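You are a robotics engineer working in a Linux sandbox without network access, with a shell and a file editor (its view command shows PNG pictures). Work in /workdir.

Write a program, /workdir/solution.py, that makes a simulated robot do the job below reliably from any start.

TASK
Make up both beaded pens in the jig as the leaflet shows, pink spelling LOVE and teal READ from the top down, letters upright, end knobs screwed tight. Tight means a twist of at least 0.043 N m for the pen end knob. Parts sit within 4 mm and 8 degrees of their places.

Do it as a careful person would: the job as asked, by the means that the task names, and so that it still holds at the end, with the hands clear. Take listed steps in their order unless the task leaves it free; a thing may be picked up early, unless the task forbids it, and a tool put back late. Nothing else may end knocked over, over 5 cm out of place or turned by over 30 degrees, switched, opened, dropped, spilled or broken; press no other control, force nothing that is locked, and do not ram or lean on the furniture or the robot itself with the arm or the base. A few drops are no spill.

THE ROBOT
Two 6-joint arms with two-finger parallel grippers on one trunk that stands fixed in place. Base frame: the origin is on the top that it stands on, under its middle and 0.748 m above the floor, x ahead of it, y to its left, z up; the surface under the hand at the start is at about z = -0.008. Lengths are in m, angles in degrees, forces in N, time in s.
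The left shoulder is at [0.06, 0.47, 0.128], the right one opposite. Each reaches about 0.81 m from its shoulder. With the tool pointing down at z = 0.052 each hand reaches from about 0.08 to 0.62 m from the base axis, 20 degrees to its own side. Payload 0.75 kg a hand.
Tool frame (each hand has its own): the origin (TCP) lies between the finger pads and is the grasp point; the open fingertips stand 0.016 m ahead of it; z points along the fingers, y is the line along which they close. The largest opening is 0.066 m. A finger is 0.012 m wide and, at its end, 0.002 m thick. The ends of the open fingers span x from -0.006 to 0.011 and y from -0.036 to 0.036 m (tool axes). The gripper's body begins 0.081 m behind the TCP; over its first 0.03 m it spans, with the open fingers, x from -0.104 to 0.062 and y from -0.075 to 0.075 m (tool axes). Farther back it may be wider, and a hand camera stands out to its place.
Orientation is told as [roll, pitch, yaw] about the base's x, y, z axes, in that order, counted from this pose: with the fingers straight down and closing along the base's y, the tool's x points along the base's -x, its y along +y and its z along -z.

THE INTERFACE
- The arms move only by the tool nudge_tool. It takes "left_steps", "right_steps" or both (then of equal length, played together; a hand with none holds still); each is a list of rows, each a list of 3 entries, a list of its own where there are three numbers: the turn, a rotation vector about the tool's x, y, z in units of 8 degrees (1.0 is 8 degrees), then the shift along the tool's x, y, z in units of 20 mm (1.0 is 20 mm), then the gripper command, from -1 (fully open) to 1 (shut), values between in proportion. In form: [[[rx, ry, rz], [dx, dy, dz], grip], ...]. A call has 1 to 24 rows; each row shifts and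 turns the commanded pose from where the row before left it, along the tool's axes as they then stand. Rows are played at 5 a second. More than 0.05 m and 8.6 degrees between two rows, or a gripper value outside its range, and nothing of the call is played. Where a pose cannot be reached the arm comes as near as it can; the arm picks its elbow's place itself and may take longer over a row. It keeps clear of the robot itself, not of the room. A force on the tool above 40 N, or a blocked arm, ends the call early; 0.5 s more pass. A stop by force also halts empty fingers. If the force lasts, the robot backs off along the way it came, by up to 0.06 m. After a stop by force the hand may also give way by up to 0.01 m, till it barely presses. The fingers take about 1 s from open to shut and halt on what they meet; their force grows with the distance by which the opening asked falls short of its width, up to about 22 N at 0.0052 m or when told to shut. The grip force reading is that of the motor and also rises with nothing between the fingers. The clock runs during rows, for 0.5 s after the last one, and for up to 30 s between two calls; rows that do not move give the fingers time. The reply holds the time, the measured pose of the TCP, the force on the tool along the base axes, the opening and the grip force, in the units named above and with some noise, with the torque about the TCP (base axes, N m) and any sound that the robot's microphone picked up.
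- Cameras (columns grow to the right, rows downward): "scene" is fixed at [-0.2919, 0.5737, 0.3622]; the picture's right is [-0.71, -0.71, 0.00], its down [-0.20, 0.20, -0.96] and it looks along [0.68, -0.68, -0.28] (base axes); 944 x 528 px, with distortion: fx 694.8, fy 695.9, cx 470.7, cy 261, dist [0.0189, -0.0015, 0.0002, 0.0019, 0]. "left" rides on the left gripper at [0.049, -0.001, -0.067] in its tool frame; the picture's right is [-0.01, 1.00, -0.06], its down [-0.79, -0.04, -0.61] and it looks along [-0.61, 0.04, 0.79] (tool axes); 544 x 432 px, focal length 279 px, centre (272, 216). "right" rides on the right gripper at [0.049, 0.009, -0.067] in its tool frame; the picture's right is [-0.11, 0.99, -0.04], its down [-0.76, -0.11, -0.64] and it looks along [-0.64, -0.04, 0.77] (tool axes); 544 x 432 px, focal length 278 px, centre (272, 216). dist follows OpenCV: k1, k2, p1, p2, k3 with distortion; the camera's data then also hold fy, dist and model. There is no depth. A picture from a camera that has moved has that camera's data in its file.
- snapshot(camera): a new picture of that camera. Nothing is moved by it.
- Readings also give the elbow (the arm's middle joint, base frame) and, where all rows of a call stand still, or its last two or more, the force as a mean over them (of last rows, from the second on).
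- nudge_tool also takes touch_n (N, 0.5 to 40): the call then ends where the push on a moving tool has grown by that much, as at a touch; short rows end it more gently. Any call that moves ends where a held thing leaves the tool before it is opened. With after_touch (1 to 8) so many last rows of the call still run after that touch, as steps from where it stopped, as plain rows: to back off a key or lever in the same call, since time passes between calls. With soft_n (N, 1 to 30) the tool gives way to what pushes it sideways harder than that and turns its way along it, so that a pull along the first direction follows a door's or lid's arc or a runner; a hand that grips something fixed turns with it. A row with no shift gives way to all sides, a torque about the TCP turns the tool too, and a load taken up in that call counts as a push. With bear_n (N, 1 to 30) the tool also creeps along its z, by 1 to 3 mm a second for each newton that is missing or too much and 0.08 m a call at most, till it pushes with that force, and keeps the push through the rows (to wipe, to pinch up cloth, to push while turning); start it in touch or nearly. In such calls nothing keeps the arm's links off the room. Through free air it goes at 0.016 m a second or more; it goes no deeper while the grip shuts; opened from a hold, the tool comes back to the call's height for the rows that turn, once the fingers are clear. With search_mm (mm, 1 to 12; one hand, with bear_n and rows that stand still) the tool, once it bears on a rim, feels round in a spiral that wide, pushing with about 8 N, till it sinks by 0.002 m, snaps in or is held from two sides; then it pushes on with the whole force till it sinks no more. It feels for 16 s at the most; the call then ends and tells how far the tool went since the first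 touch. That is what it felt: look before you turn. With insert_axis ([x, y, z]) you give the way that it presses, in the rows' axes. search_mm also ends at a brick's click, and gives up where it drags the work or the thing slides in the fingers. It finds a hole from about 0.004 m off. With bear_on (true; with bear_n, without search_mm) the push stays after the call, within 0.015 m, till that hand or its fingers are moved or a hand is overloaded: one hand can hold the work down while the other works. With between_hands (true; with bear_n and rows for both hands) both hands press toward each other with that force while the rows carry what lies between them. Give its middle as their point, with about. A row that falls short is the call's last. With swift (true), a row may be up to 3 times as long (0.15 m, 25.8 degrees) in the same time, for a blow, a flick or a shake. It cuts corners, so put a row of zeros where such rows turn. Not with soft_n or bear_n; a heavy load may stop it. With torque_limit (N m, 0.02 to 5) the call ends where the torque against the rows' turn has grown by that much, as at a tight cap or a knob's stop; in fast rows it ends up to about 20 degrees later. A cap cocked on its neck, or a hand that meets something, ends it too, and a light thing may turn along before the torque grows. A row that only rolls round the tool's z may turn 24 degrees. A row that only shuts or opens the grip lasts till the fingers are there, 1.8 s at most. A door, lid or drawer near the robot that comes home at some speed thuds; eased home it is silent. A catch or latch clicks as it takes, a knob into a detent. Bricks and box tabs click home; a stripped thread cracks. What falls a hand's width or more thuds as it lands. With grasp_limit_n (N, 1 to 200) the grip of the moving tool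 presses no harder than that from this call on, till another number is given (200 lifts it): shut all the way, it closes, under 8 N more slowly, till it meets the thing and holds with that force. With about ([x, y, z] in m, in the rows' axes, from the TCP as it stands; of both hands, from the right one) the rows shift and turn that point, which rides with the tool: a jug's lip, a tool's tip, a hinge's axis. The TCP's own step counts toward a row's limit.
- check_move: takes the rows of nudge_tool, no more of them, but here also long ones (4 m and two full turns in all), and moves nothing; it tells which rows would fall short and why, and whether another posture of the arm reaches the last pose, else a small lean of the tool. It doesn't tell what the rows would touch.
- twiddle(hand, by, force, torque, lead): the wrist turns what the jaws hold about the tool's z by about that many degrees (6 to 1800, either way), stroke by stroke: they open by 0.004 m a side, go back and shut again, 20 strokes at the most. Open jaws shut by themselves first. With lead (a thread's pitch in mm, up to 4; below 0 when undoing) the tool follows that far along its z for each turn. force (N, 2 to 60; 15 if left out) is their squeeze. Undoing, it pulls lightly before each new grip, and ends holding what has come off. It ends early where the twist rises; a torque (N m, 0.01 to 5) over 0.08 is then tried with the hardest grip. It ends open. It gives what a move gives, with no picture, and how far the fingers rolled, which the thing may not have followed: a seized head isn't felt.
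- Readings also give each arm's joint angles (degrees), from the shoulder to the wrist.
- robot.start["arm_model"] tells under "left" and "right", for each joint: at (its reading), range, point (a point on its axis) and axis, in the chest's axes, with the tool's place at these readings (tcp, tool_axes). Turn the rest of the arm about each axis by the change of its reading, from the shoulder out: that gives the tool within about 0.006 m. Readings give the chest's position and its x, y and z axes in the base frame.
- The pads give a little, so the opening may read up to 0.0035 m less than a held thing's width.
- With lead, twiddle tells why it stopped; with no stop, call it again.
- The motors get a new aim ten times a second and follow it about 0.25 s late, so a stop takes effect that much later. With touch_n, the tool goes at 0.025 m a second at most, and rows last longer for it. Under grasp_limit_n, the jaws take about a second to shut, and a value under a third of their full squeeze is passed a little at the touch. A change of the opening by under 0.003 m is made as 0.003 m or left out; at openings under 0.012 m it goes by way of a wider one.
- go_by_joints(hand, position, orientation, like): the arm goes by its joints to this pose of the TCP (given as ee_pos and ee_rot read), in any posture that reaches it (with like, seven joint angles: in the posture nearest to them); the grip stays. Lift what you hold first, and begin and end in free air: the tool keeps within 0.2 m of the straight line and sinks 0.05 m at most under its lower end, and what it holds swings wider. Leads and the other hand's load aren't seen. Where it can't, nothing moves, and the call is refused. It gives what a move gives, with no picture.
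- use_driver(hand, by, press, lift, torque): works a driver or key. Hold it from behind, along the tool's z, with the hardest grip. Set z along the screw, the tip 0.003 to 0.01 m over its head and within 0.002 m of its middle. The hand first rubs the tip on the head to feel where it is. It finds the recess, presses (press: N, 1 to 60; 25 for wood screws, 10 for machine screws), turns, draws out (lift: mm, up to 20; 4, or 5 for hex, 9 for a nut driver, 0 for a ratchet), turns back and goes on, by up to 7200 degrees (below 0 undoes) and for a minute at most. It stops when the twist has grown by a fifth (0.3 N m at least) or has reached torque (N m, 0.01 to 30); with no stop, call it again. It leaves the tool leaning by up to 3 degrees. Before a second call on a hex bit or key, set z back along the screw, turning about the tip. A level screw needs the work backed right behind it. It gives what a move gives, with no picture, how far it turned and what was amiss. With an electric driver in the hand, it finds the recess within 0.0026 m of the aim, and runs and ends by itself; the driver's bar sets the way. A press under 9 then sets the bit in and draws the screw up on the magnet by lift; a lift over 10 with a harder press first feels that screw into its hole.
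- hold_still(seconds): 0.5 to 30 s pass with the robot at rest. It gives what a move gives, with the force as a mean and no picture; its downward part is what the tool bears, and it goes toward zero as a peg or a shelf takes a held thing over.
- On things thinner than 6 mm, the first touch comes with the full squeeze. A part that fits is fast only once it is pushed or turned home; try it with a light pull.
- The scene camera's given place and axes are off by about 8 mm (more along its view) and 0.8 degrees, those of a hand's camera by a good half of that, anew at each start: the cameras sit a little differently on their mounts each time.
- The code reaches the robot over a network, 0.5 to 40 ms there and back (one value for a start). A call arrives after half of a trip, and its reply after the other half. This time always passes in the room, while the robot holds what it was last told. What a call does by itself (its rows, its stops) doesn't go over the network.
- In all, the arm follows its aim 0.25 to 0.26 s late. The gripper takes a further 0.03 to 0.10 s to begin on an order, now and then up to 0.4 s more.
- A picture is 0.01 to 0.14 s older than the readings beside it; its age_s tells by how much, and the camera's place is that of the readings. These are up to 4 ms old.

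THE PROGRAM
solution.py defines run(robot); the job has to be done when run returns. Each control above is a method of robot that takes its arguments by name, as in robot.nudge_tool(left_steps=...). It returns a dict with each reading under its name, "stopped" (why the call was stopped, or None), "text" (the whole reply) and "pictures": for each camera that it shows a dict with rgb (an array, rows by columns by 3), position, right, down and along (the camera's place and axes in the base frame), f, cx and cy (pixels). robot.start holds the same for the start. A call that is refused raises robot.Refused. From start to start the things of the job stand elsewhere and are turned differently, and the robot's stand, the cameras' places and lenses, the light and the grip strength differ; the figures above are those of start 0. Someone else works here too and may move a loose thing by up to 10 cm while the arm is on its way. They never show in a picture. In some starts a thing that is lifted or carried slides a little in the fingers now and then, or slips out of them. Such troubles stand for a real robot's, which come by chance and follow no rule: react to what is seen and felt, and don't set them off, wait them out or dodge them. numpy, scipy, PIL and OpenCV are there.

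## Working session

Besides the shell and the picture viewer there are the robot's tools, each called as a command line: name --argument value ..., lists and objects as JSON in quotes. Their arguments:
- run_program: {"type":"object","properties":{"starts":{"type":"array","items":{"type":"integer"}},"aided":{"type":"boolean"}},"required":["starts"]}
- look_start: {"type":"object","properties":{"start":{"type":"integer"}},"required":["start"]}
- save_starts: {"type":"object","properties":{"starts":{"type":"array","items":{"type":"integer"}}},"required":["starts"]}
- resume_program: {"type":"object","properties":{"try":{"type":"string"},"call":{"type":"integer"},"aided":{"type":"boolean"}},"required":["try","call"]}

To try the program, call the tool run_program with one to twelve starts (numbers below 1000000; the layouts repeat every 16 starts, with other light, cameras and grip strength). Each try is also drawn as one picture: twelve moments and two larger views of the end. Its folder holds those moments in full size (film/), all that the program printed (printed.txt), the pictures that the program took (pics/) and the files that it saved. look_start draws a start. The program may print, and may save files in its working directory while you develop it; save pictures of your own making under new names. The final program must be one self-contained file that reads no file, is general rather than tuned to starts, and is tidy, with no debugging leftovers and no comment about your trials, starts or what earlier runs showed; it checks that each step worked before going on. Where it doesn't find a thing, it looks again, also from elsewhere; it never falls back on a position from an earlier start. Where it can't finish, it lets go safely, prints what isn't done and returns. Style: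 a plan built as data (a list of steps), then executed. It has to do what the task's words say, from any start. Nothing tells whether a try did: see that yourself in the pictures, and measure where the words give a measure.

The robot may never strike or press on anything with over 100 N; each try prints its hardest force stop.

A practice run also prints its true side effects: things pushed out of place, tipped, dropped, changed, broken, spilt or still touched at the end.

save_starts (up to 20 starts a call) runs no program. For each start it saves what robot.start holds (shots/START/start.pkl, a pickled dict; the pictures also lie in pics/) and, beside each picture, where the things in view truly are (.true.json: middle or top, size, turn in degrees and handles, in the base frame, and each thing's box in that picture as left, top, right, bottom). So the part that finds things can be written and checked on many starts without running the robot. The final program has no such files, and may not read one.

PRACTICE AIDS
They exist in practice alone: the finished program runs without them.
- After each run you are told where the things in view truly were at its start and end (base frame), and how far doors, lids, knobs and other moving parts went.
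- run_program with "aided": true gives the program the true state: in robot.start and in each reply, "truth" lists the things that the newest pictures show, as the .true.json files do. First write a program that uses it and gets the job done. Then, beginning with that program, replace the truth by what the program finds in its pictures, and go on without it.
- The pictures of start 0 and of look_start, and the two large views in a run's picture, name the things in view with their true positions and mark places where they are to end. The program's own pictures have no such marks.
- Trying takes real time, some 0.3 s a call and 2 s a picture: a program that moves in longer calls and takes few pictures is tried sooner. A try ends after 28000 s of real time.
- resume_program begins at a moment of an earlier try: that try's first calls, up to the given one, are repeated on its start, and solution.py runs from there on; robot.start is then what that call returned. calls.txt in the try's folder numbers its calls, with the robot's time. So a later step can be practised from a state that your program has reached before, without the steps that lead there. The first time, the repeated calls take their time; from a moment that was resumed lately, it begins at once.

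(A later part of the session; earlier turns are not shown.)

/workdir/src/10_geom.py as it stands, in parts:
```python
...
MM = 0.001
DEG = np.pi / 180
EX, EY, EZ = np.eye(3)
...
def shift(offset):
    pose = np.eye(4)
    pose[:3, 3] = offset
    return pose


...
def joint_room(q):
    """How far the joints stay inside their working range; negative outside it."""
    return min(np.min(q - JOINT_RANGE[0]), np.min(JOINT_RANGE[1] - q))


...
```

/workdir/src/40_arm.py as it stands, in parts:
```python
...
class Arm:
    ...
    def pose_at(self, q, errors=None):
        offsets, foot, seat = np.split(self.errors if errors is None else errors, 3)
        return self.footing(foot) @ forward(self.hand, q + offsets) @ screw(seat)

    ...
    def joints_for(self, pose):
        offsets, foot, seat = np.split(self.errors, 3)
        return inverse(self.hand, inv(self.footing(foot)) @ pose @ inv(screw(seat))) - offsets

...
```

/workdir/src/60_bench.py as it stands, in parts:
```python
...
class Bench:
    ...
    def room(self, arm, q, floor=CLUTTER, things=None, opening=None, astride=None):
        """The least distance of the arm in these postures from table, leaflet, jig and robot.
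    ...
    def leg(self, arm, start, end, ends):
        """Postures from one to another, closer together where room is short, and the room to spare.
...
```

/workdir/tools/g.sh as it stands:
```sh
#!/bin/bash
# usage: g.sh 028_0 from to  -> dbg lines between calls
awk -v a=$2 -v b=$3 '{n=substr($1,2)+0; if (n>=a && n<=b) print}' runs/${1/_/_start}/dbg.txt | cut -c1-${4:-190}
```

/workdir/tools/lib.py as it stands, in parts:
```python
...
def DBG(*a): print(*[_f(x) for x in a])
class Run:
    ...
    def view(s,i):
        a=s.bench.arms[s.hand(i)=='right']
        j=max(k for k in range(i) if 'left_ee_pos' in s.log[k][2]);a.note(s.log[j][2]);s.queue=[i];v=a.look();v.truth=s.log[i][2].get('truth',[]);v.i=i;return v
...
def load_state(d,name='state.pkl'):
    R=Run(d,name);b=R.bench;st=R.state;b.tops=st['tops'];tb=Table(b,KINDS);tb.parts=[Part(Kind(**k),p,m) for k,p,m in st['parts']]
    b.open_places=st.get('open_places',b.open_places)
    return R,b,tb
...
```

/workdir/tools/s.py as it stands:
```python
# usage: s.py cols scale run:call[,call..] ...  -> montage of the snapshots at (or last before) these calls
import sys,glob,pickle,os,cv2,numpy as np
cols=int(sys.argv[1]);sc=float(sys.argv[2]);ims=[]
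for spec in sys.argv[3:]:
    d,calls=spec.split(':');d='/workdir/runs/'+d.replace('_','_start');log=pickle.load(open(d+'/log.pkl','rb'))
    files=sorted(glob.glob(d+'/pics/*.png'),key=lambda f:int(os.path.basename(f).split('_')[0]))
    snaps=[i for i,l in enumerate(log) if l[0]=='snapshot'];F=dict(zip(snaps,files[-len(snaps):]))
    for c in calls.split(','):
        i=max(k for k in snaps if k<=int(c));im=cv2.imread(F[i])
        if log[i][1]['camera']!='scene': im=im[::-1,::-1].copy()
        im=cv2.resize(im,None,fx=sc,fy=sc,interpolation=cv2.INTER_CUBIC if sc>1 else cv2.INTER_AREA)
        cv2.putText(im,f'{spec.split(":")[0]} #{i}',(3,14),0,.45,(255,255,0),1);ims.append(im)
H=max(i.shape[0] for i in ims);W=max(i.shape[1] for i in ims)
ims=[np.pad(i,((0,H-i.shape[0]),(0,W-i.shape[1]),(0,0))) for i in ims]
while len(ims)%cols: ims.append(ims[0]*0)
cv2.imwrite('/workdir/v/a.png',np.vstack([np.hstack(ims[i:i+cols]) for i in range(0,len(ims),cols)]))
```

run_program --starts '[23,34,38,41,42]' --aided true

```text
start 23: the program ran to its end; ended at 1148 s after 670 calls; force stops 0; side effects: none; picture: runs/036_start23/film.png
truly, at the start (base frame, m): pink pen barrel middle [0.326, 0.183, 0.01], turned 46.0 degrees; white letter bead middle [0.26, 0.07, -0.001], turned 19.0 degrees; purple letter bead middle [0.288, -0.309, -0.001], turned -47.0 degrees; orange letter bead middle [0.251, -0.066, -0.001], turned -14.0 degrees; red letter bead middle [0.356, -0.125, -0.001], turned -40.0 degrees; teal pen barrel middle [0.373, 0.197, 0.01], turned 10.0 degrees; green letter bead middle [0.473, 0.044, -0.001], turned 36.0 degrees; yellow letter bead middle [0.268, -0.176, -0.001], turned -89.0 degrees; white letter bead middle [0.45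, -0.133, -0.001], turned -21.0 degrees; blue letter bead middle [0.445, -0.198, -0.001], turned -77.0 degrees; pen end knob middle [0.21, -0.037, 0.0], turned -137.0 degrees; pen end knob middle [0.208, 0.286, 0.0], turned -37.0 degrees; pen rest middle [0.344, 0.205, -0.001], turned -76.0 degrees; leaflet middle [0.612, 0.088, 0.132], turned -82.0 degrees; flower type block middle [0.245, 0.415, 0.003], turned -77.0 degrees; letter i type block middle [0.184, 0.46, 0.002], turned -41.0 degrees
truly, at the end (base frame, m): pink pen barrel middle [0.346, 0.061, 0.081], turned -81.0 degrees; white letter bead middle [0.345, 0.061, 0.098], turned 6.0 degrees; purple letter bead middle [0.288, -0.309, -0.001], turned -47.0 degrees; orange letter bead middle [0.251, -0.066, -0.001], turned -14.0 degrees; red letter bead middle [0.356, -0.125, -0.001], turned -40.0 degrees; white letter bead middle [0.468, 0.134, -0.001], turned -88.0 degrees; blue letter bead middle [0.445, -0.198, -0.001], turned -77.0 degrees; pen end knob middle [0.439, -0.046, -0.001], turned -78.0 degrees; pen end knob middle [0.499, -0.072, -0.001], turned 86.0 degrees; letter s type block middle [0.254, 0.541, 0.003], turned -127.0 degrees; letter l type block middle [0.188, 0.542, 0.003], turned -103.0 degrees; letter i type block middle [0.184, 0.46, 0.002], turned -41.0 degrees; flower type block middle [0.245, 0.415, 0.003], turned -77.0 degrees; letter i type block middle [0.231, 0.596, 0.002], turned -75.0 degrees; letter x type block middle [0.162, 0.595, 0.003], turned -113.0 degrees; heart type block middle [0.291, 0.595, 0.003], turned -33.0 degrees
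seat the pink barrel (pink pen): test drop
seat the teal barrel (teal pen): test drop
thread the white E bead (pink pen): test drop
thread the green D bead (teal pen): test drop
thread the green D bead (teal pen): the green D bead is no longer where it was
start the gold knob (pink pen): test drop
start the gold knob (pink pen): test drop
start the gold knob (pink pen): test drop
start the gold knob (pink pen): test drop

start 34: the program ran to its end; ended at 1131 s after 702 calls; force stops 0; side effects: none; picture: runs/036_start34/film.png
truly, at the start (base frame, m): pink pen barrel middle [0.239, 0.155, 0.016], turned -71.0 degrees; white letter bead middle [0.233, -0.02, 0.005], turned -25.0 degrees; purple letter bead middle [0.355, 0.077, 0.005], turned -45.0 degrees; orange letter bead middle [0.309, -0.203, 0.005], turned -48.0 degrees; red letter bead middle [0.225, 0.035, 0.005], turned 146.0 degrees; teal pen barrel middle [0.288, 0.167, 0.016], turned -71.0 degrees; green letter bead middle [0.178, -0.296, 0.005], turned -179.0 degrees; yellow letter bead middle [0.47, -0.057, 0.005], turned 92.0 degrees; white letter bead middle [0.221, -0.255, 0.005], turned 143.0 degrees; blue letter bead middle [0.448, -0.306, 0.005], turned 155.0 degrees; pen end knob middle [0.453, 0.069, 0.006], turned -109.0 degrees; pen end knob middle [0.461, 0.177, 0.006], turned -59.0 degrees; heart type block middle [0.391, 0.464, 0.008], turned -47.0 degrees; letter i type block middle [0.337, 0.519, 0.009], turned -85.0 degrees; letter s type block middle [0.324, 0.444, 0.009], turned -77.0 degrees; letter e type block middle [0.468, 0.424, 0.008], turned -50.0 degrees
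truly, at the end (base frame, m): pink pen barrel middle [0.361, -0.04, 0.092], turned 27.0 degrees; white letter bead middle [0.052, -0.015, 0.005], turned -14.0 degrees; purple letter bead middle [0.355, 0.077, 0.005], turned -45.0 degrees; orange letter bead middle [0.309, -0.203, 0.005], turned -48.0 degrees; red letter bead middle [0.225, 0.035, 0.005], turned 146.0 degrees; teal pen barrel middle [0.356, -0.126, 0.092], turned -33.0 degrees; green letter bead middle [0.356, -0.126, 0.11], turned -93.0 degrees; yellow letter bead middle [0.47, -0.057, 0.005], turned 92.0 degrees; white letter bead middle [0.361, -0.039, 0.11], turned 176.0 degrees; blue letter bead middle [0.448, -0.306, 0.005], turned 155.0 degrees; pen end knob middle [0.332, -0.074, 0.019], turned -55.0 degrees; pen end knob middle [0.36, -0.066, 0.019], turned 145.0 degrees; letter x type block middle [0.279, 0.524, 0.008], turned -110.0 degrees; letter l type block middle [0.273, 0.455, 0.008], turned -37.0 degrees; letter i type block middle [0.337, 0.519, 0.009], turned -85.0 degrees; letter s type block middle [0.324, 0.444, 0.009], turned -77.0 degrees
seat the pink barrel (pink pen): test drop
seat the teal barrel (teal pen): test drop
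thread the white E bead (pink pen): test drop
thread the green D bead (teal pen): test drop
thread the green D bead (teal pen): no clear way for the right arm
start the gold knob (pink pen): test drop
start the gold knob (pink pen): test drop
start the gold knob (pink pen): test drop
start the gold knob (pink pen): test drop

start 38: the program ran to its end; ended at 1428 s after 823 calls; force stops 0; side effects: none; picture: runs/036_start38/film.png
truly, at the start (base frame, m): pink pen barrel middle [0.141, 0.126, 0.018], turned -52.0 degrees; white letter bead middle [0.227, -0.018, 0.007], turned 79.0 degrees; purple letter bead middle [0.254, 0.024, 0.007], turned 49.0 degrees; orange letter bead middle [0.422, 0.073, 0.007], turned -79.0 degrees; red letter bead middle [0.282, -0.234, 0.007], turned -93.0 degrees; teal pen barrel middle [0.183, 0.15, 0.018], turned -52.0 degrees; green letter bead middle [0.313, -0.153, 0.007], turned -66.0 degrees; yellow letter bead middle [0.365, -0.236, 0.007], turned 163.0 degrees; white letter bead middle [0.409, -0.217, 0.007], turned 40.0 degrees; blue letter bead middle [0.184, 0.027, 0.007], turned 49.0 degrees; pen end knob middle [0.27, 0.14, 0.008], turned -104.0 degrees; pen end knob middle [0.493, 0.25, 0.008], turned 157.0 degrees; leaflet middle [0.592, -0.055, 0.135], turned -87.0 degrees; pen rest middle [0.153, 0.153, 0.007], turned -60.0 degrees; flower type block middle [0.281, 0.448, 0.011], turned -126.0 degrees; letter b type block middle [0.34, 0.466, 0.011], turned -81.0 degrees
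truly, at the end (base frame, m): pink pen barrel middle [0.213, 0.017, 0.005], turned 108.0 degrees; white letter bead middle [0.22, -0.108, 0.007], turned 56.0 degrees; purple letter bead middle [0.12, 0.081, 0.007], turned -111.0 degrees; orange letter bead middle [0.451, 0.065, 0.007], turned 117.0 degrees; red letter bead middle [0.219, -0.308, 0.007], turned -98.0 degrees; teal pen barrel middle [0.345, -0.029, 0.096], turned -29.0 degrees; green letter bead middle [0.345, -0.028, 0.115], turned -89.0 degrees; yellow letter bead middle [0.365, -0.236, 0.007], turned 163.0 degrees; white letter bead middle [0.157, -0.039, 0.007], turned -119.0 degrees; blue letter bead middle [0.183, 0.031, 0.007], turned 48.0 degrees; pen end knob middle [0.288, 0.058, 0.007], turned -105.0 degrees; pen end knob middle [0.242, 0.394, 0.007], turned 167.0 degrees; letter i type block middle [0.218, 0.475, 0.01], turned -55.0 degrees; letter s type block middle [0.271, 0.538, 0.01], turned -49.0 degrees; flower type block middle [0.281, 0.448, 0.011], turned -126.0 degrees; letter i type block middle [0.278, 0.592, 0.01], turned -83.0 degrees
seat the pink barrel (pink pen): test drop
seat the pink barrel (pink pen): no hand gets at the pink barrel the right way
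seat the pink barrel (pink pen): no hand gets at the pink barrel the right way
seat the pink barrel (pink pen): no hand gets at the pink barrel the right way
seat the teal barrel (teal pen): test drop
thread the white E bead (pink pen): test drop
thread the white E bead (pink pen): the white E bead sits badly in the fingers
thread the white E bead (pink pen): the end of the pink rod is not seen
thread the white E bead (pink pen): the end of the pink rod is not seen
thread the green D bead (teal pen): test drop
start the gold knob (pink pen): test drop
start the gold knob (pink pen): test drop
start the gold knob (pink pen): test drop
start the gold knob (pink pen): test drop

start 41: the program ran to its end; ended at 1050 s after 640 calls; force stops 0; side effects: none; picture: runs/036_start41/film.png
truly, at the start (base frame, m): pink pen barrel middle [0.138, 0.139, 0.012], turned 96.0 degrees; white letter bead middle [0.369, -0.241, 0.002], turned 147.0 degrees; purple letter bead middle [0.316, 0.112, 0.002], turned -164.0 degrees; orange letter bead middle [0.487, -0.283, 0.002], turned -51.0 degrees; red letter bead middle [0.412, 0.111, 0.002], turned -78.0 degrees; teal pen barrel middle [0.184, 0.152, 0.012], turned 96.0 degrees; green letter bead middle [0.373, -0.363, 0.002], turned -6.0 degrees; yellow letter bead middle [0.166, -0.288, 0.002], turned 125.0 degrees; white letter bead middle [0.254, -0.03, 0.002], turned 176.0 degrees; blue letter bead middle [0.426, -0.239, 0.002], turned -45.0 degrees; pen end knob middle [0.326, 0.211, 0.003], turned -77.0 degrees; pen end knob middle [0.374, 0.074, 0.003], turned 24.0 degrees; pen rest middle [0.156, 0.163, 0.001], turned -75.0 degrees; leaflet middle [0.619, 0.036, 0.136], turned -92.0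 degrees; flower type block middle [0.348, 0.36, 0.006], turned -114.0 degrees
truly, at the end (base frame, m): pink pen barrel middle [0.351, 0.001, 0.091], turned -93.0 degrees; white letter bead middle [0.406, -0.059, 0.002], turned 109.0 degrees; purple letter bead middle [0.316, 0.112, 0.002], turned -164.0 degrees; orange letter bead middle [0.487, -0.283, 0.002], turned -51.0 degrees; red letter bead middle [0.412, 0.111, 0.002], turned -78.0 degrees; teal pen barrel middle [0.346, -0.087, 0.091], turned -33.0 degrees; green letter bead middle [0.345, -0.088, 0.11], turned 177.0 degrees; white letter bead middle [0.351, 0.001, 0.11], turned 88.0 degrees; blue letter bead middle [0.426, -0.239, 0.002], turned -45.0 degrees; pen end knob middle [0.337, -0.031, 0.017], turned 110.0 degrees; pen end knob middle [0.318, -0.021, 0.017], turned 51.0 degrees; letter l type block middle [0.263, 0.481, 0.006], turned -66.0 degrees; letter x type block middle [0.261, 0.559, 0.006], turned -136.0 degrees; letter i type block middle [0.246, 0.43, 0.006], turned -110.0 degrees; letter s type block middle [0.32, 0.495, 0.006], turned -104.0 degrees; letter i type block middle [0.326, 0.557, 0.006], turned -105.0 degrees
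seat the pink barrel (pink pen): test drop
seat the teal barrel (teal pen): test drop
thread the white E bead (pink pen): test drop
thread the green D bead (teal pen): test drop
start the gold knob (pink pen): test drop
start the gold knob (pink pen): test drop
start the gold knob (pink pen): test drop
start the gold knob (pink pen): test drop

start 42: the program ran to its end; ended at 1068 s after 662 calls; force stops 0; side effects: none; picture: runs/036_start42/film.png
truly, at the start (base frame, m): pink pen barrel middle [0.15, -0.043, 0.01], turned 103.0 degrees; white letter bead middle [0.193, -0.187, 0.0], turned -179.0 degrees; purple letter bead middle [0.273, -0.125, 0.0], turned 30.0 degrees; orange letter bead middle [0.202, -0.257, 0.0], turned -88.0 degrees; red letter bead middle [0.329, -0.299, 0.0], turned 61.0 degrees; teal pen barrel middle [0.195, -0.028, 0.01], turned 103.0 degrees; green letter bead middle [0.493, -0.329, 0.0], turned -106.0 degrees; yellow letter bead middle [0.36, -0.41, 0.0], turned -11.0 degrees; white letter bead middle [0.286, -0.214, 0.0], turned -168.0 degrees; blue letter bead middle [0.432, -0.079, 0.0], turned 75.0 degrees; pen end knob middle [0.496, -0.146, 0.001], turned -110.0 degrees; pen end knob middle [0.365, 0.142, 0.001], turned 26.0 degrees; leaflet middle [0.555, 0.557, 0.116], turned -83.0 degrees; heart type block middle [0.337, 0.441, 0.004], turned -80.0 degrees; letter r type block middle [0.392, 0.395, 0.005], turned -133.0 degrees; letter e type block middle [0.387, 0.338, 0.004], turned -98.0 degrees
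truly, at the end (base frame, m): pink pen barrel middle [0.363, -0.159, 0.08], turned -24.0 degrees; white letter bead middle [0.278, 0.214, 0.0], turned 16.0 degrees; purple letter bead middle [0.273, -0.125, 0.0], turned 30.0 degrees; orange letter bead middle [0.202, -0.257, 0.0], turned -88.0 degrees; red letter bead middle [0.322, -0.297, 0.0], turned 87.0 degrees; teal pen barrel middle [0.371, -0.238, 0.08], turned 36.0 degrees; green letter bead middle [0.371, -0.238, 0.096], turned 95.0 degrees; yellow letter bead middle [0.353, -0.424, 0.0], turned -69.0 degrees; white letter bead middle [0.364, -0.159, 0.096], turned -174.0 degrees; blue letter bead middle [0.435, -0.016, 0.0], turned -39.0 degrees; pen end knob middle [0.429, -0.257, 0.0], turned 34.0 degrees; pen end knob middle [0.187, -0.322, 0.0], turned 98.0 degrees; type chase middle [0.235, 0.571, 0.002], turned -69.0 degrees; letter i type block middle [0.243, 0.383, 0.004], turned -130.0 degrees; heart type block middle [0.337, 0.441, 0.004], turned -80.0 degrees; letter x type block middle [0.186, 0.384, 0.004], turned -48.0 degrees
seat the pink barrel (pink pen): test drop
seat the teal barrel (teal pen): test drop
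thread the white E bead (pink pen): test drop
thread the green D bead (teal pen): test drop
start the gold knob (pink pen): test drop
start the gold knob (pink pen): test drop
start the gold knob (pink pen): test drop
start the gold knob (pink pen): test drop
```

```bash
cd /workdir; for s in 23 34 38 41 42; do echo "== $s"; grep -h "DROP\|confirm\|take\|TROUBLE\|GAVEUP\|STEP\|MISSED" runs/036_start$s/dbg.txt | grep -v "test drop" | sed -E 's/take (.*) (left|right) ([0-9.]+) \[.*\] ([0-9.]+)$/take \2 \3 \4/; s/STEP [0-9]+ ([a-z]+) the ([a-z]+).*/\n\1 \2:/; s/(pink|teal) barrel|gold knob|(white E|green D) bead//; s/([0-9]{2})\.[0-9]+/\1/g' | tr '\n' ' ' | sed -E 's/ (seat|thread|start) ([a-z]+):/\n\1 \2:/g; s/  +/ /g'; echo; done
```

```text
== 23
#2 survey table: #95 
seat pink: #104 confirm [0.317 0.204 0.012] 89 0.838 #104 take left 0.025 6.896 #123 DROP [0.344 0.059 0.118] #130 
seat teal: #134 confirm [0.364 0.22 0.011] 89 0.851 #134 take left 0.025 5.722 #152 DROP [0.355 -0.022 0.177] #158 
thread white: #166 confirm [0.448 -0.135 0.] 0.006 0.879 #166 take right 0.025 9.653 #184 DROP [0.398 -0.028 0.195] #205 confirm [0.257 0.067 -0.] 0.006 0.88 #205 take left 0.025 3.65 #272 
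thread green: #277 confirm [0.471 0.042 0.] 0.001 0.883 #277 take right 0.021 14 #311 DROP [0.435 -0.007 0.147] #333 confirm [0.416 -0.017 0.] 89 0.835 #333 take left 0.025 7.793 #372 confirm [0.2 0.039 -0.] 89 0.88 #372 take right 0.025 5.076 #378 TROUBLE thread the (teal pen) the green D bead is no longer where it was #401 confirm [0.276 0.105 -0.] 89 0.877 #401 take right 0.025 5.763 #471 
start gold: #475 confirm [0.208 -0.04 0.] 0.004 0.906 #475 take left 0.025 2.719 #493 DROP [0.315 0.038 0.188] #513 confirm [0.206 0.285 0.001] 0.005 0.815 #513 take left 0.025 3.6 #529 DROP [0.279 0.182 0.156] #553 confirm [0.183 0.091 0.001] 90 0.832 #553 take left 0.025 4.75 #574 DROP [0.313 0.04 0.185] #598 confirm [0.249 0.06 0.001] 89 0.517 #634 confirm [0.416 -0.035 0.002] 0.005 0.697 #642 confirm [0.245 0.057 0.] 89 0.789 #642 take left 0.025 4.933 #665 DROP [0.312 0.043 0.187] #667 GAVEUP could not start the (pink pen) 
== 34
#2 survey table: #93 
seat pink: #101 confirm [0.23 0.18 0.015] 89 0.801 #101 take left 0.027 5.228 #120 DROP [0.257 0.006 0.109] #140 confirm [0.269 -0.04 0.015] 90 0.436 #148 confirm [0.264 -0.046 0.002] 90 0.865 #148 take right 0.027 8.248 #182 
seat teal: #189 confirm [0.278 0.194 0.015] 89 0.786 #189 take left 0.027 5.086 #207 DROP [0.349 -0.122 0.137] #213 
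thread white: #221 confirm [0.232 -0.02 0.005] 0.008 0.877 #221 take right 0.027 4.254 #240 DROP [0.256 -0.03 0.153] #263 confirm [0.22 -0.255 0.005] 0.001 0.852 #263 take right 0.027 4.455 #319 
thread green: #323 confirm [0.177 -0.296 0.005] 0.009 0.861 #323 take right 0.027 4.769 #356 DROP [0.39 -0.128 0.197] #379 confirm [0.422 -0.147 0.005] 89 0.863 #379 take right 0.027 6.09 #380 TROUBLE thread the (teal pen) no clear way for the right arm #396 confirm [0.421 -0.148 0.005] 89 0.872 #396 take right 0.027 9.242 #424 confirm [0.161 -0.038 0.005] 89 0.877 #424 take right 0.027 5.557 #494 
start gold: #501 confirm [0.45 0.07 0.006] 0.001 0.911 #501 take left 0.027 4.61 #520 DROP [0.324 -0.055 0.201] #539 confirm [0.459 0.177 0.006] 0.005 0.903 #539 take left 0.027 4.947 #557 DROP [0.327 -0.054 0.203] #613 confirm [0.276 -0.122 0.005] 89 0.752 #613 take right 0.027 5.312 #630 DROP [0.316 -0.102 0.219] #650 confirm [0.501 -0.248 0.005] 89 0.81 #650 take right 0.027 4.134 #678 confirm [0.2 -0.039 0.005] 90. 0.808 #678 take right 0.027 4.801 #697 DROP [0.37 -0.082 0.244] #699 GAVEUP could not start the (pink pen) 
== 38
#2 survey table: #90 
seat pink: #98 confirm [0.13 0.151 0.019] 89 0.803 #98 take left 0.028 5.088 #130 DROP [0.302 0.032 0.158] #155 confirm [0.253 0.009 -0.002] 90 0.836 #155 TROUBLE seat the (pink pen) no hand gets at the pink barrel the right way #171 confirm [0.248 0.015 0.006] 89 0.81 #171 TROUBLE seat the (pink pen) no hand gets at the pink barrel the right way #187 confirm [0.248 0.015 0.006] 89 0.784 #187 TROUBLE seat the (pink pen) no hand gets at the pink barrel the right way #187 GAVEUP could not seat the (pink pen) #187 
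seat teal: #192 confirm [0.172 0.176 0.018] 89 0.715 #192 take left 0.028 5.053 #210 DROP [0.329 -0.023 0.172] #270 confirm [0.216 -0.161 0.005] 89 0.783 #270 take right 0.028 6.508 #310 
thread white: #314 confirm [0.232 -0.007 0.008] 0.008 0.879 #314 take left 0.028 3.709 #333 DROP [0.218 0.049 0.15] #354 confirm [0.41 -0.218 0.007] 0.009 0.896 #354 take right 0.028 9.824 #370 TROUBLE thread the (pink pen) the white E bead sits badly in the fingers #399 confirm [0.159 -0.039 0.007] 0.013 0.894 #399 take left 0.028 3.514 #425 TROUBLE thread the (pink pen) the end of the pink rod is not seen #452 confirm [0.16 -0.04 0.008] 0.007 0.895 #452 take left 0.028 3.457 #476 TROUBLE thread the (pink pen) the end of the pink rod is not seen #476 GAVEUP could not thread the (pink pen) #476 
thread green: #490 confirm [0.308 -0.175 0.007] 0.005 0.886 #490 take right 0.028 3.94 #507 DROP [0.381 -0.032 0.203] #580 confirm [0.382 -0.03 0.022] 0.01 0.805 #580 take right 0.024 13 #663 
start gold: #669 confirm [0.273 0.14 0.008] 0.006 0.907 #669 take left 0.028 2.641 #690 DROP [0.298 0.079 0.219] #709 confirm [0.497 0.248 0.008] 0.003 0.889 #709 take left 0.028 2.717 #726 DROP [0.382 0.091 0.207] #752 confirm [0.454 -0.114 0.007] 89 0.776 #752 take right 0.028 5.826 #771 DROP [0.376 0.041 0.228] #801 confirm [0.461 0.149 0.008] 89 0.787 #801 take left 0.028 4.106 #818 DROP [0.317 0.036 0.259] #820 GAVEUP could not start the (pink pen) 
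== 41
#2 survey table: #90 
seat pink: #98 confirm [0.133 0.168 0.013] 89 0.765 #98 take left 0.027 4.977 #114 DROP [0.354 0.003 0.138] #120 
seat teal: #124 confirm [0.178 0.179 0.012] 89 0.742 #124 take left 0.027 4.964 #140 DROP [0.349 -0.086 0.12] #146 
thread white: #154 confirm [0.372 -0.24 0.002] 0. 0.89 #154 take right 0.027 6.009 #174 DROP [0.366 -0.105 0.236] #199 confirm [0.257 -0.029 0.002] 0.009 0.885 #199 take left 0.027 3.877 #268 
thread green: #274 confirm [0.376 -0.362 0.002] 0.006 0.847 #274 take right 0.027 3.943 #293 DROP [0.382 -0.088 0.2] #316 confirm [0.425 -0.077 0.003] 90 0.81 #316 take right 0.024 13 #356 confirm [0.199 -0. 0.002] 89 0.849 #356 take right 0.027 4.791 #426 
start gold: #433 confirm [0.328 0.212 0.003] 0.001 0.933 #433 take left 0.027 3.885 #450 DROP [0.319 -0.013 0.2] #470 confirm [0.376 0.075 0.003] 0.002 0.933 #470 take left 0.027 3.799 #487 DROP [0.313 -0.003 0.229] #543 confirm [0.3 -0.216 0.003] 90 0.849 #543 take right 0.027 5.076 #560 DROP [0.339 -0.131 0.206] #613 confirm [0.294 -0.298 0.003] 89 0.793 #613 take right 0.027 5.112 #635 DROP [0.382 -0.016 0.2] #637 GAVEUP could not start the (pink pen) 
== 42
#2 survey table: #80 
seat pink: #86 confirm [0.144 -0.018 0.01] 89 0.788 #86 take right 0.025 6.69 #107 DROP [0.366 -0.154 0.169] #114 
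seat teal: #118 confirm [0.189 -0.003 0.011] 89 0.777 #118 take right 0.025 6.469 #145 DROP [0.277 -0.254 0.207] #170 confirm [0.404 -0.335 -0.001] 90 0.839 #170 take right 0.025 6.243 #201 confirm [0.279 -0.04 -0.001] 90 0.826 #201 take right 0.025 8.624 #236 
thread white: #240 confirm [0.196 -0.187 0.] 0. 0.885 #240 take right 0.025 4.523 #259 DROP [0.342 -0.195 0.236] #278 confirm [0.289 -0.214 0.001] 0.006 0.898 #278 take right 0.025 4.741 #336 
thread green: #340 confirm [0.496 -0.329 0.] 0.007 0.873 #340 take right 0.025 4.355 #355 DROP [0.434 -0.269 0.172] #407 confirm [0.394 -0.412 0.001] 90 0.872 #407 take right 0.025 5.983 #473 
start gold: #480 confirm [0.367 0.143 0.001] 0.001 0.815 #480 take right 0.025 6.758 #503 DROP [0.387 -0.19 0.183] #524 confirm [0.498 -0.145 0.001] 0.003 0.889 #524 take right 0.025 3.42 #539 DROP [0.383 -0.188 0.235] #600 confirm [0.503 -0.371 0.001] 0.004 0.899 #600 take right 0.025 3.287 #615 DROP [0.403 -0.21 0.216] #635 confirm [0.415 -0.031 0.001] 90 0.879 #635 take right 0.025 4.707 #658 DROP [0.389 -0.186 0.207] #660 GAVEUP could not start the (pink pen) 
```

```bash
cd /workdir && tools/g.sh 036_38 354 372 250; tools/g.sh 036_34 379 381 250; python tools/s.py 3 1 036_38:155,171,357,363,370 036_34:379; grep -h -B1 "STOP.*left the tool" runs/03[0-5]*/dbg.txt | cut -c1-100
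```

```text
#354   examine white E bead 0 [0.41 -0.218 0.007] 0.92 0.825 0.896
#354 confirm white E bead [0.41 -0.218 0.007] 0.009 0.896
#354 take white E bead right 0.028 [50.776 27.253 98.163 -33.015 63.892 -59.734] [55.867 31.762 67.601 20.422 56.367 139.862] 9.824
#357   close in 0.851 [0.41 -0.218 0.007]
#362   close in 0.95 [0.411 -0.218 0.007]
#370   watch SLID  15. 0.294 [2.065 0. 15.4] [3.191 8.915] [0.732 0.007 0.388] [0.031 -14.993 -0.052]
#370 TROUBLE thread the white E bead (pink pen) the white E bead sits badly in the fingers
#379   examine green D bead 0 [0.422 -0.148 0.005] 0.481 0.788 0.449
#379   examine green D bead 90 [0.422 -0.147 0.005] 0.83 0.884 0.863
#379   examine green D bead 90 [0.422 -0.147 0.005] 0.766 0.884 0.745
#379 confirm green D bead [0.422 -0.147 0.005] 89.995 0.863
#379 take green D bead right 0.027 [42.163 33.547 80.936 -2.005 66.945 106.672] [76.634 22.884 99.297 0.629 53.2 20.471] 6.09
#380 TROUBLE thread the green D bead (teal pen) no clear way for the right arm
#593   watch SLID 13.9 0.935 [3.351 0. 15.433] [-0.388 0.079 -0.258] [-0.002 -0.263 -0.001]
#598 STOP nudge_tool stopped in row 4 (right hand): the held thing left the tool; the commanded pose
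--
#535   watch  14.2 0.81 [3.828 0. 15.225] [-0.765 0.104 1.129] [0.007 0.478 -0.005]
#536 STOP nudge_tool stopped in row 7 (right hand): the held thing left the tool; the commanded pose
--
#624   watch  14.2 0.686 [3.143 0. 16.263] [-0.032 0.177 -0.153] [-0.009 0.955 0.012]
#626 STOP nudge_tool stopped in row 11 (right hand): the held thing left the tool; the commanded pos
--
#114   pinch 14.195 [2.3 1.6 0.] tea:-0 gre:-1 yel:-2 whi:1 blu:41 pen:-12
#118 STOP nudge_tool stopped in row 2 (right hand): the held thing left the tool; the commanded pose
--
#720   watch   13.2 0.849 [4.272 0. 15.869] [-0.553 -0.021 0.56] [-0.001 0.518 -0.001]
#721 STOP nudge_tool stopped in row 9 (right hand): the held thing left the tool; the commanded pose
--
#1552   turned 2352 0.036 15.5 [1.8 2.1 1.] [-2.275 -2.89 0.767]
#1561 STOP nudge_tool stopped in row 7 (right hand): the held thing left the tool; the commanded pos
--
#1562   strokes right 22 25
#1598 STOP nudge_tool stopped in row 11 (right hand): the held thing left the tool; the commanded po
--
#1984   turned 3276 0.052 15.9 [-0.8 -1.1 1.5] [-0.591 0.942 0.209]
#1995 STOP nudge_tool stopped in row 14 (right hand): the held thing left the tool; the commanded po
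--
#2066   turned 112 0.04 15.9 [-1.6 -3.5 -2.4] [-0.877 0.013 3.497]
#2073 STOP nudge_tool stopped in row 14 (right hand): the held thing left the tool; the commanded po
--
#465   watch   14.5 0.807 [3.957 0. 15.893] [-0.554 -0.026 0.352] [-0.002 1.148 0.004]
#466 STOP nudge_tool stopped in row 12 (right hand): the held thing left the tool; the commanded pos
--
#374   close in 0.902 [0.362 -0.247 0.007]
#388 STOP nudge_tool stopped in row 5 (right hand): the held thing left the tool; the commanded pose
```

View /workdir/v/a.png

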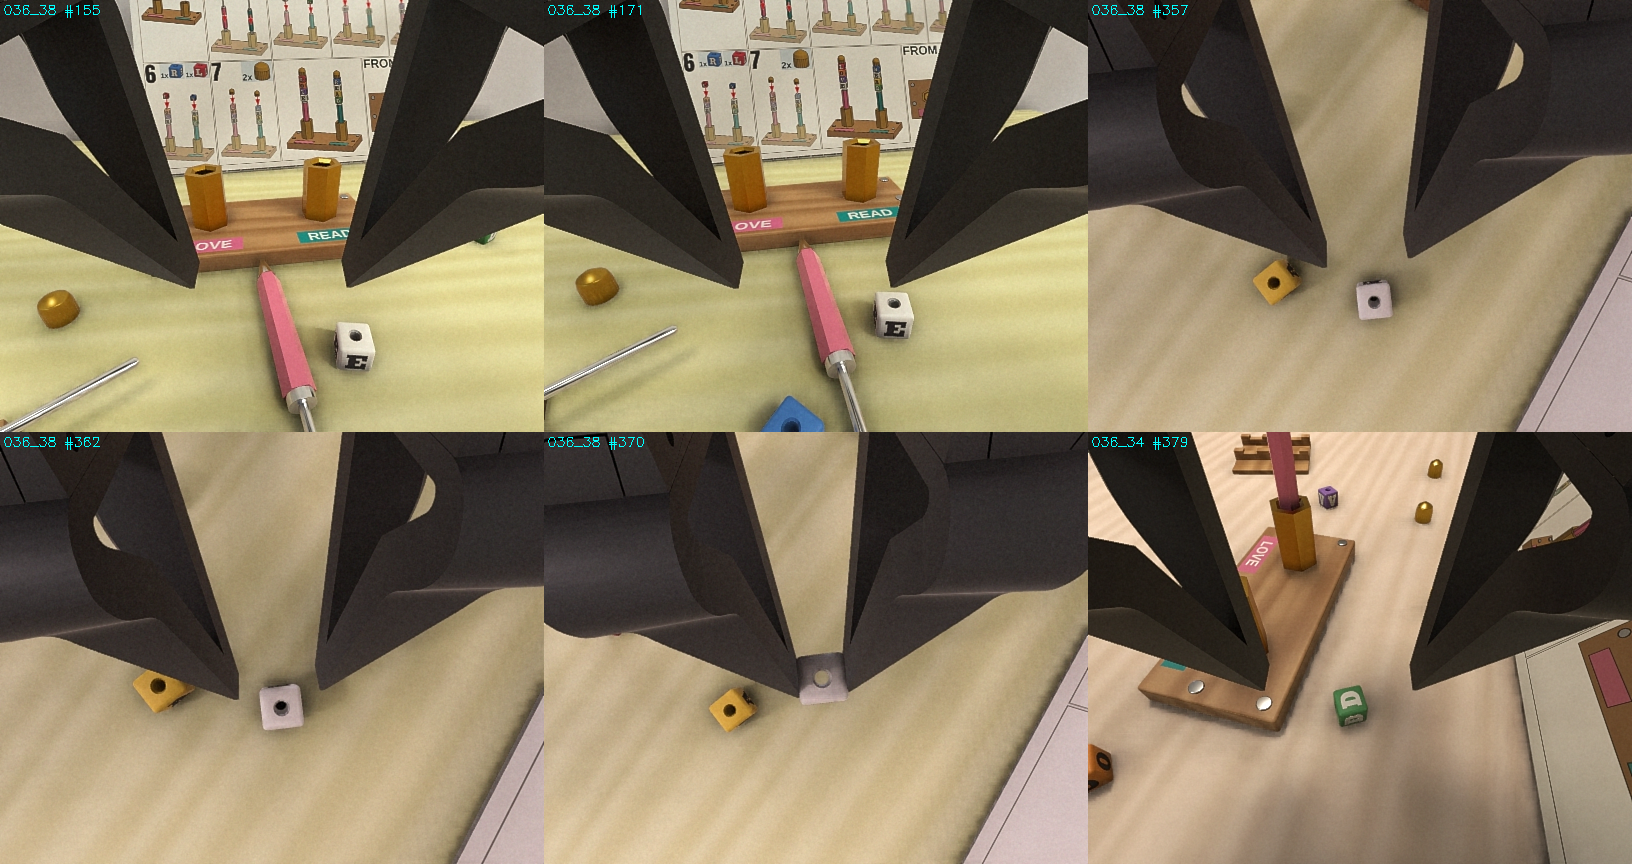

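```bash
cd /workdir && cat > /tmp/t.py <<'EOF'
exec(open('/workdir/tools/lib.py').read())
R,b,tb=load_state('036_start34','s4.pkl');v=R.view(379);a=v.arm;a.opening=.027;a.width=.027;b.open_places.append(np.array([.422,-.147,0]))
goal=a.joints_for(a.pose_at(DEG*np.array([42.163,33.547,80.936,-2.005,66.945,106.672]))@shift(-.05*EZ))
DBG(a.q/DEG,goal/DEG,b.room(a,a.q),b.room(a,goal),b.room(a,goal,-.002))
ends=np.array([a.q,goal])
def ways_out(q):
    pose = a.pose_at(q)
    raised = [q - DEG * np.array([0, up, -up / 2, 0, 0, 0]) for up in (8, 18, 32)]
    raised += [a.joints_for(shift(up * EZ) @ pose @ shift(-back * EZ)) for up, back in ((0.05, 0), (0.13, 0), (0, 0.06), (0.08, 0.08))]
    return [q]+raised
for q in ends:
    DBG([(joint_room(o)/DEG,b.leg(a,q,o,ends)[1]/MM) for o in ways_out(q)])
EOF
python /tmp/t.py
```

```text
[37.371 24.896 83.966 7.546 68.825 -66.815] [42.655 30.211 76.583 -1.761 74.646 106.462] 0.017 0.006 0.006
((42.104 11.549) (50.104 11.549) (52.175 11.549) (52.175 11.549) (43.855 11.549) (29.096 11.549) (42.36 11.549) (23.224 11.549))
((36.789 2.) (44.789 -0.908) (46.354 -1.291) (46.354 -1.33) (38.166 -0.197) (23.133 -1.603) (36.208 -2.751) (15.944 -3.755))
```

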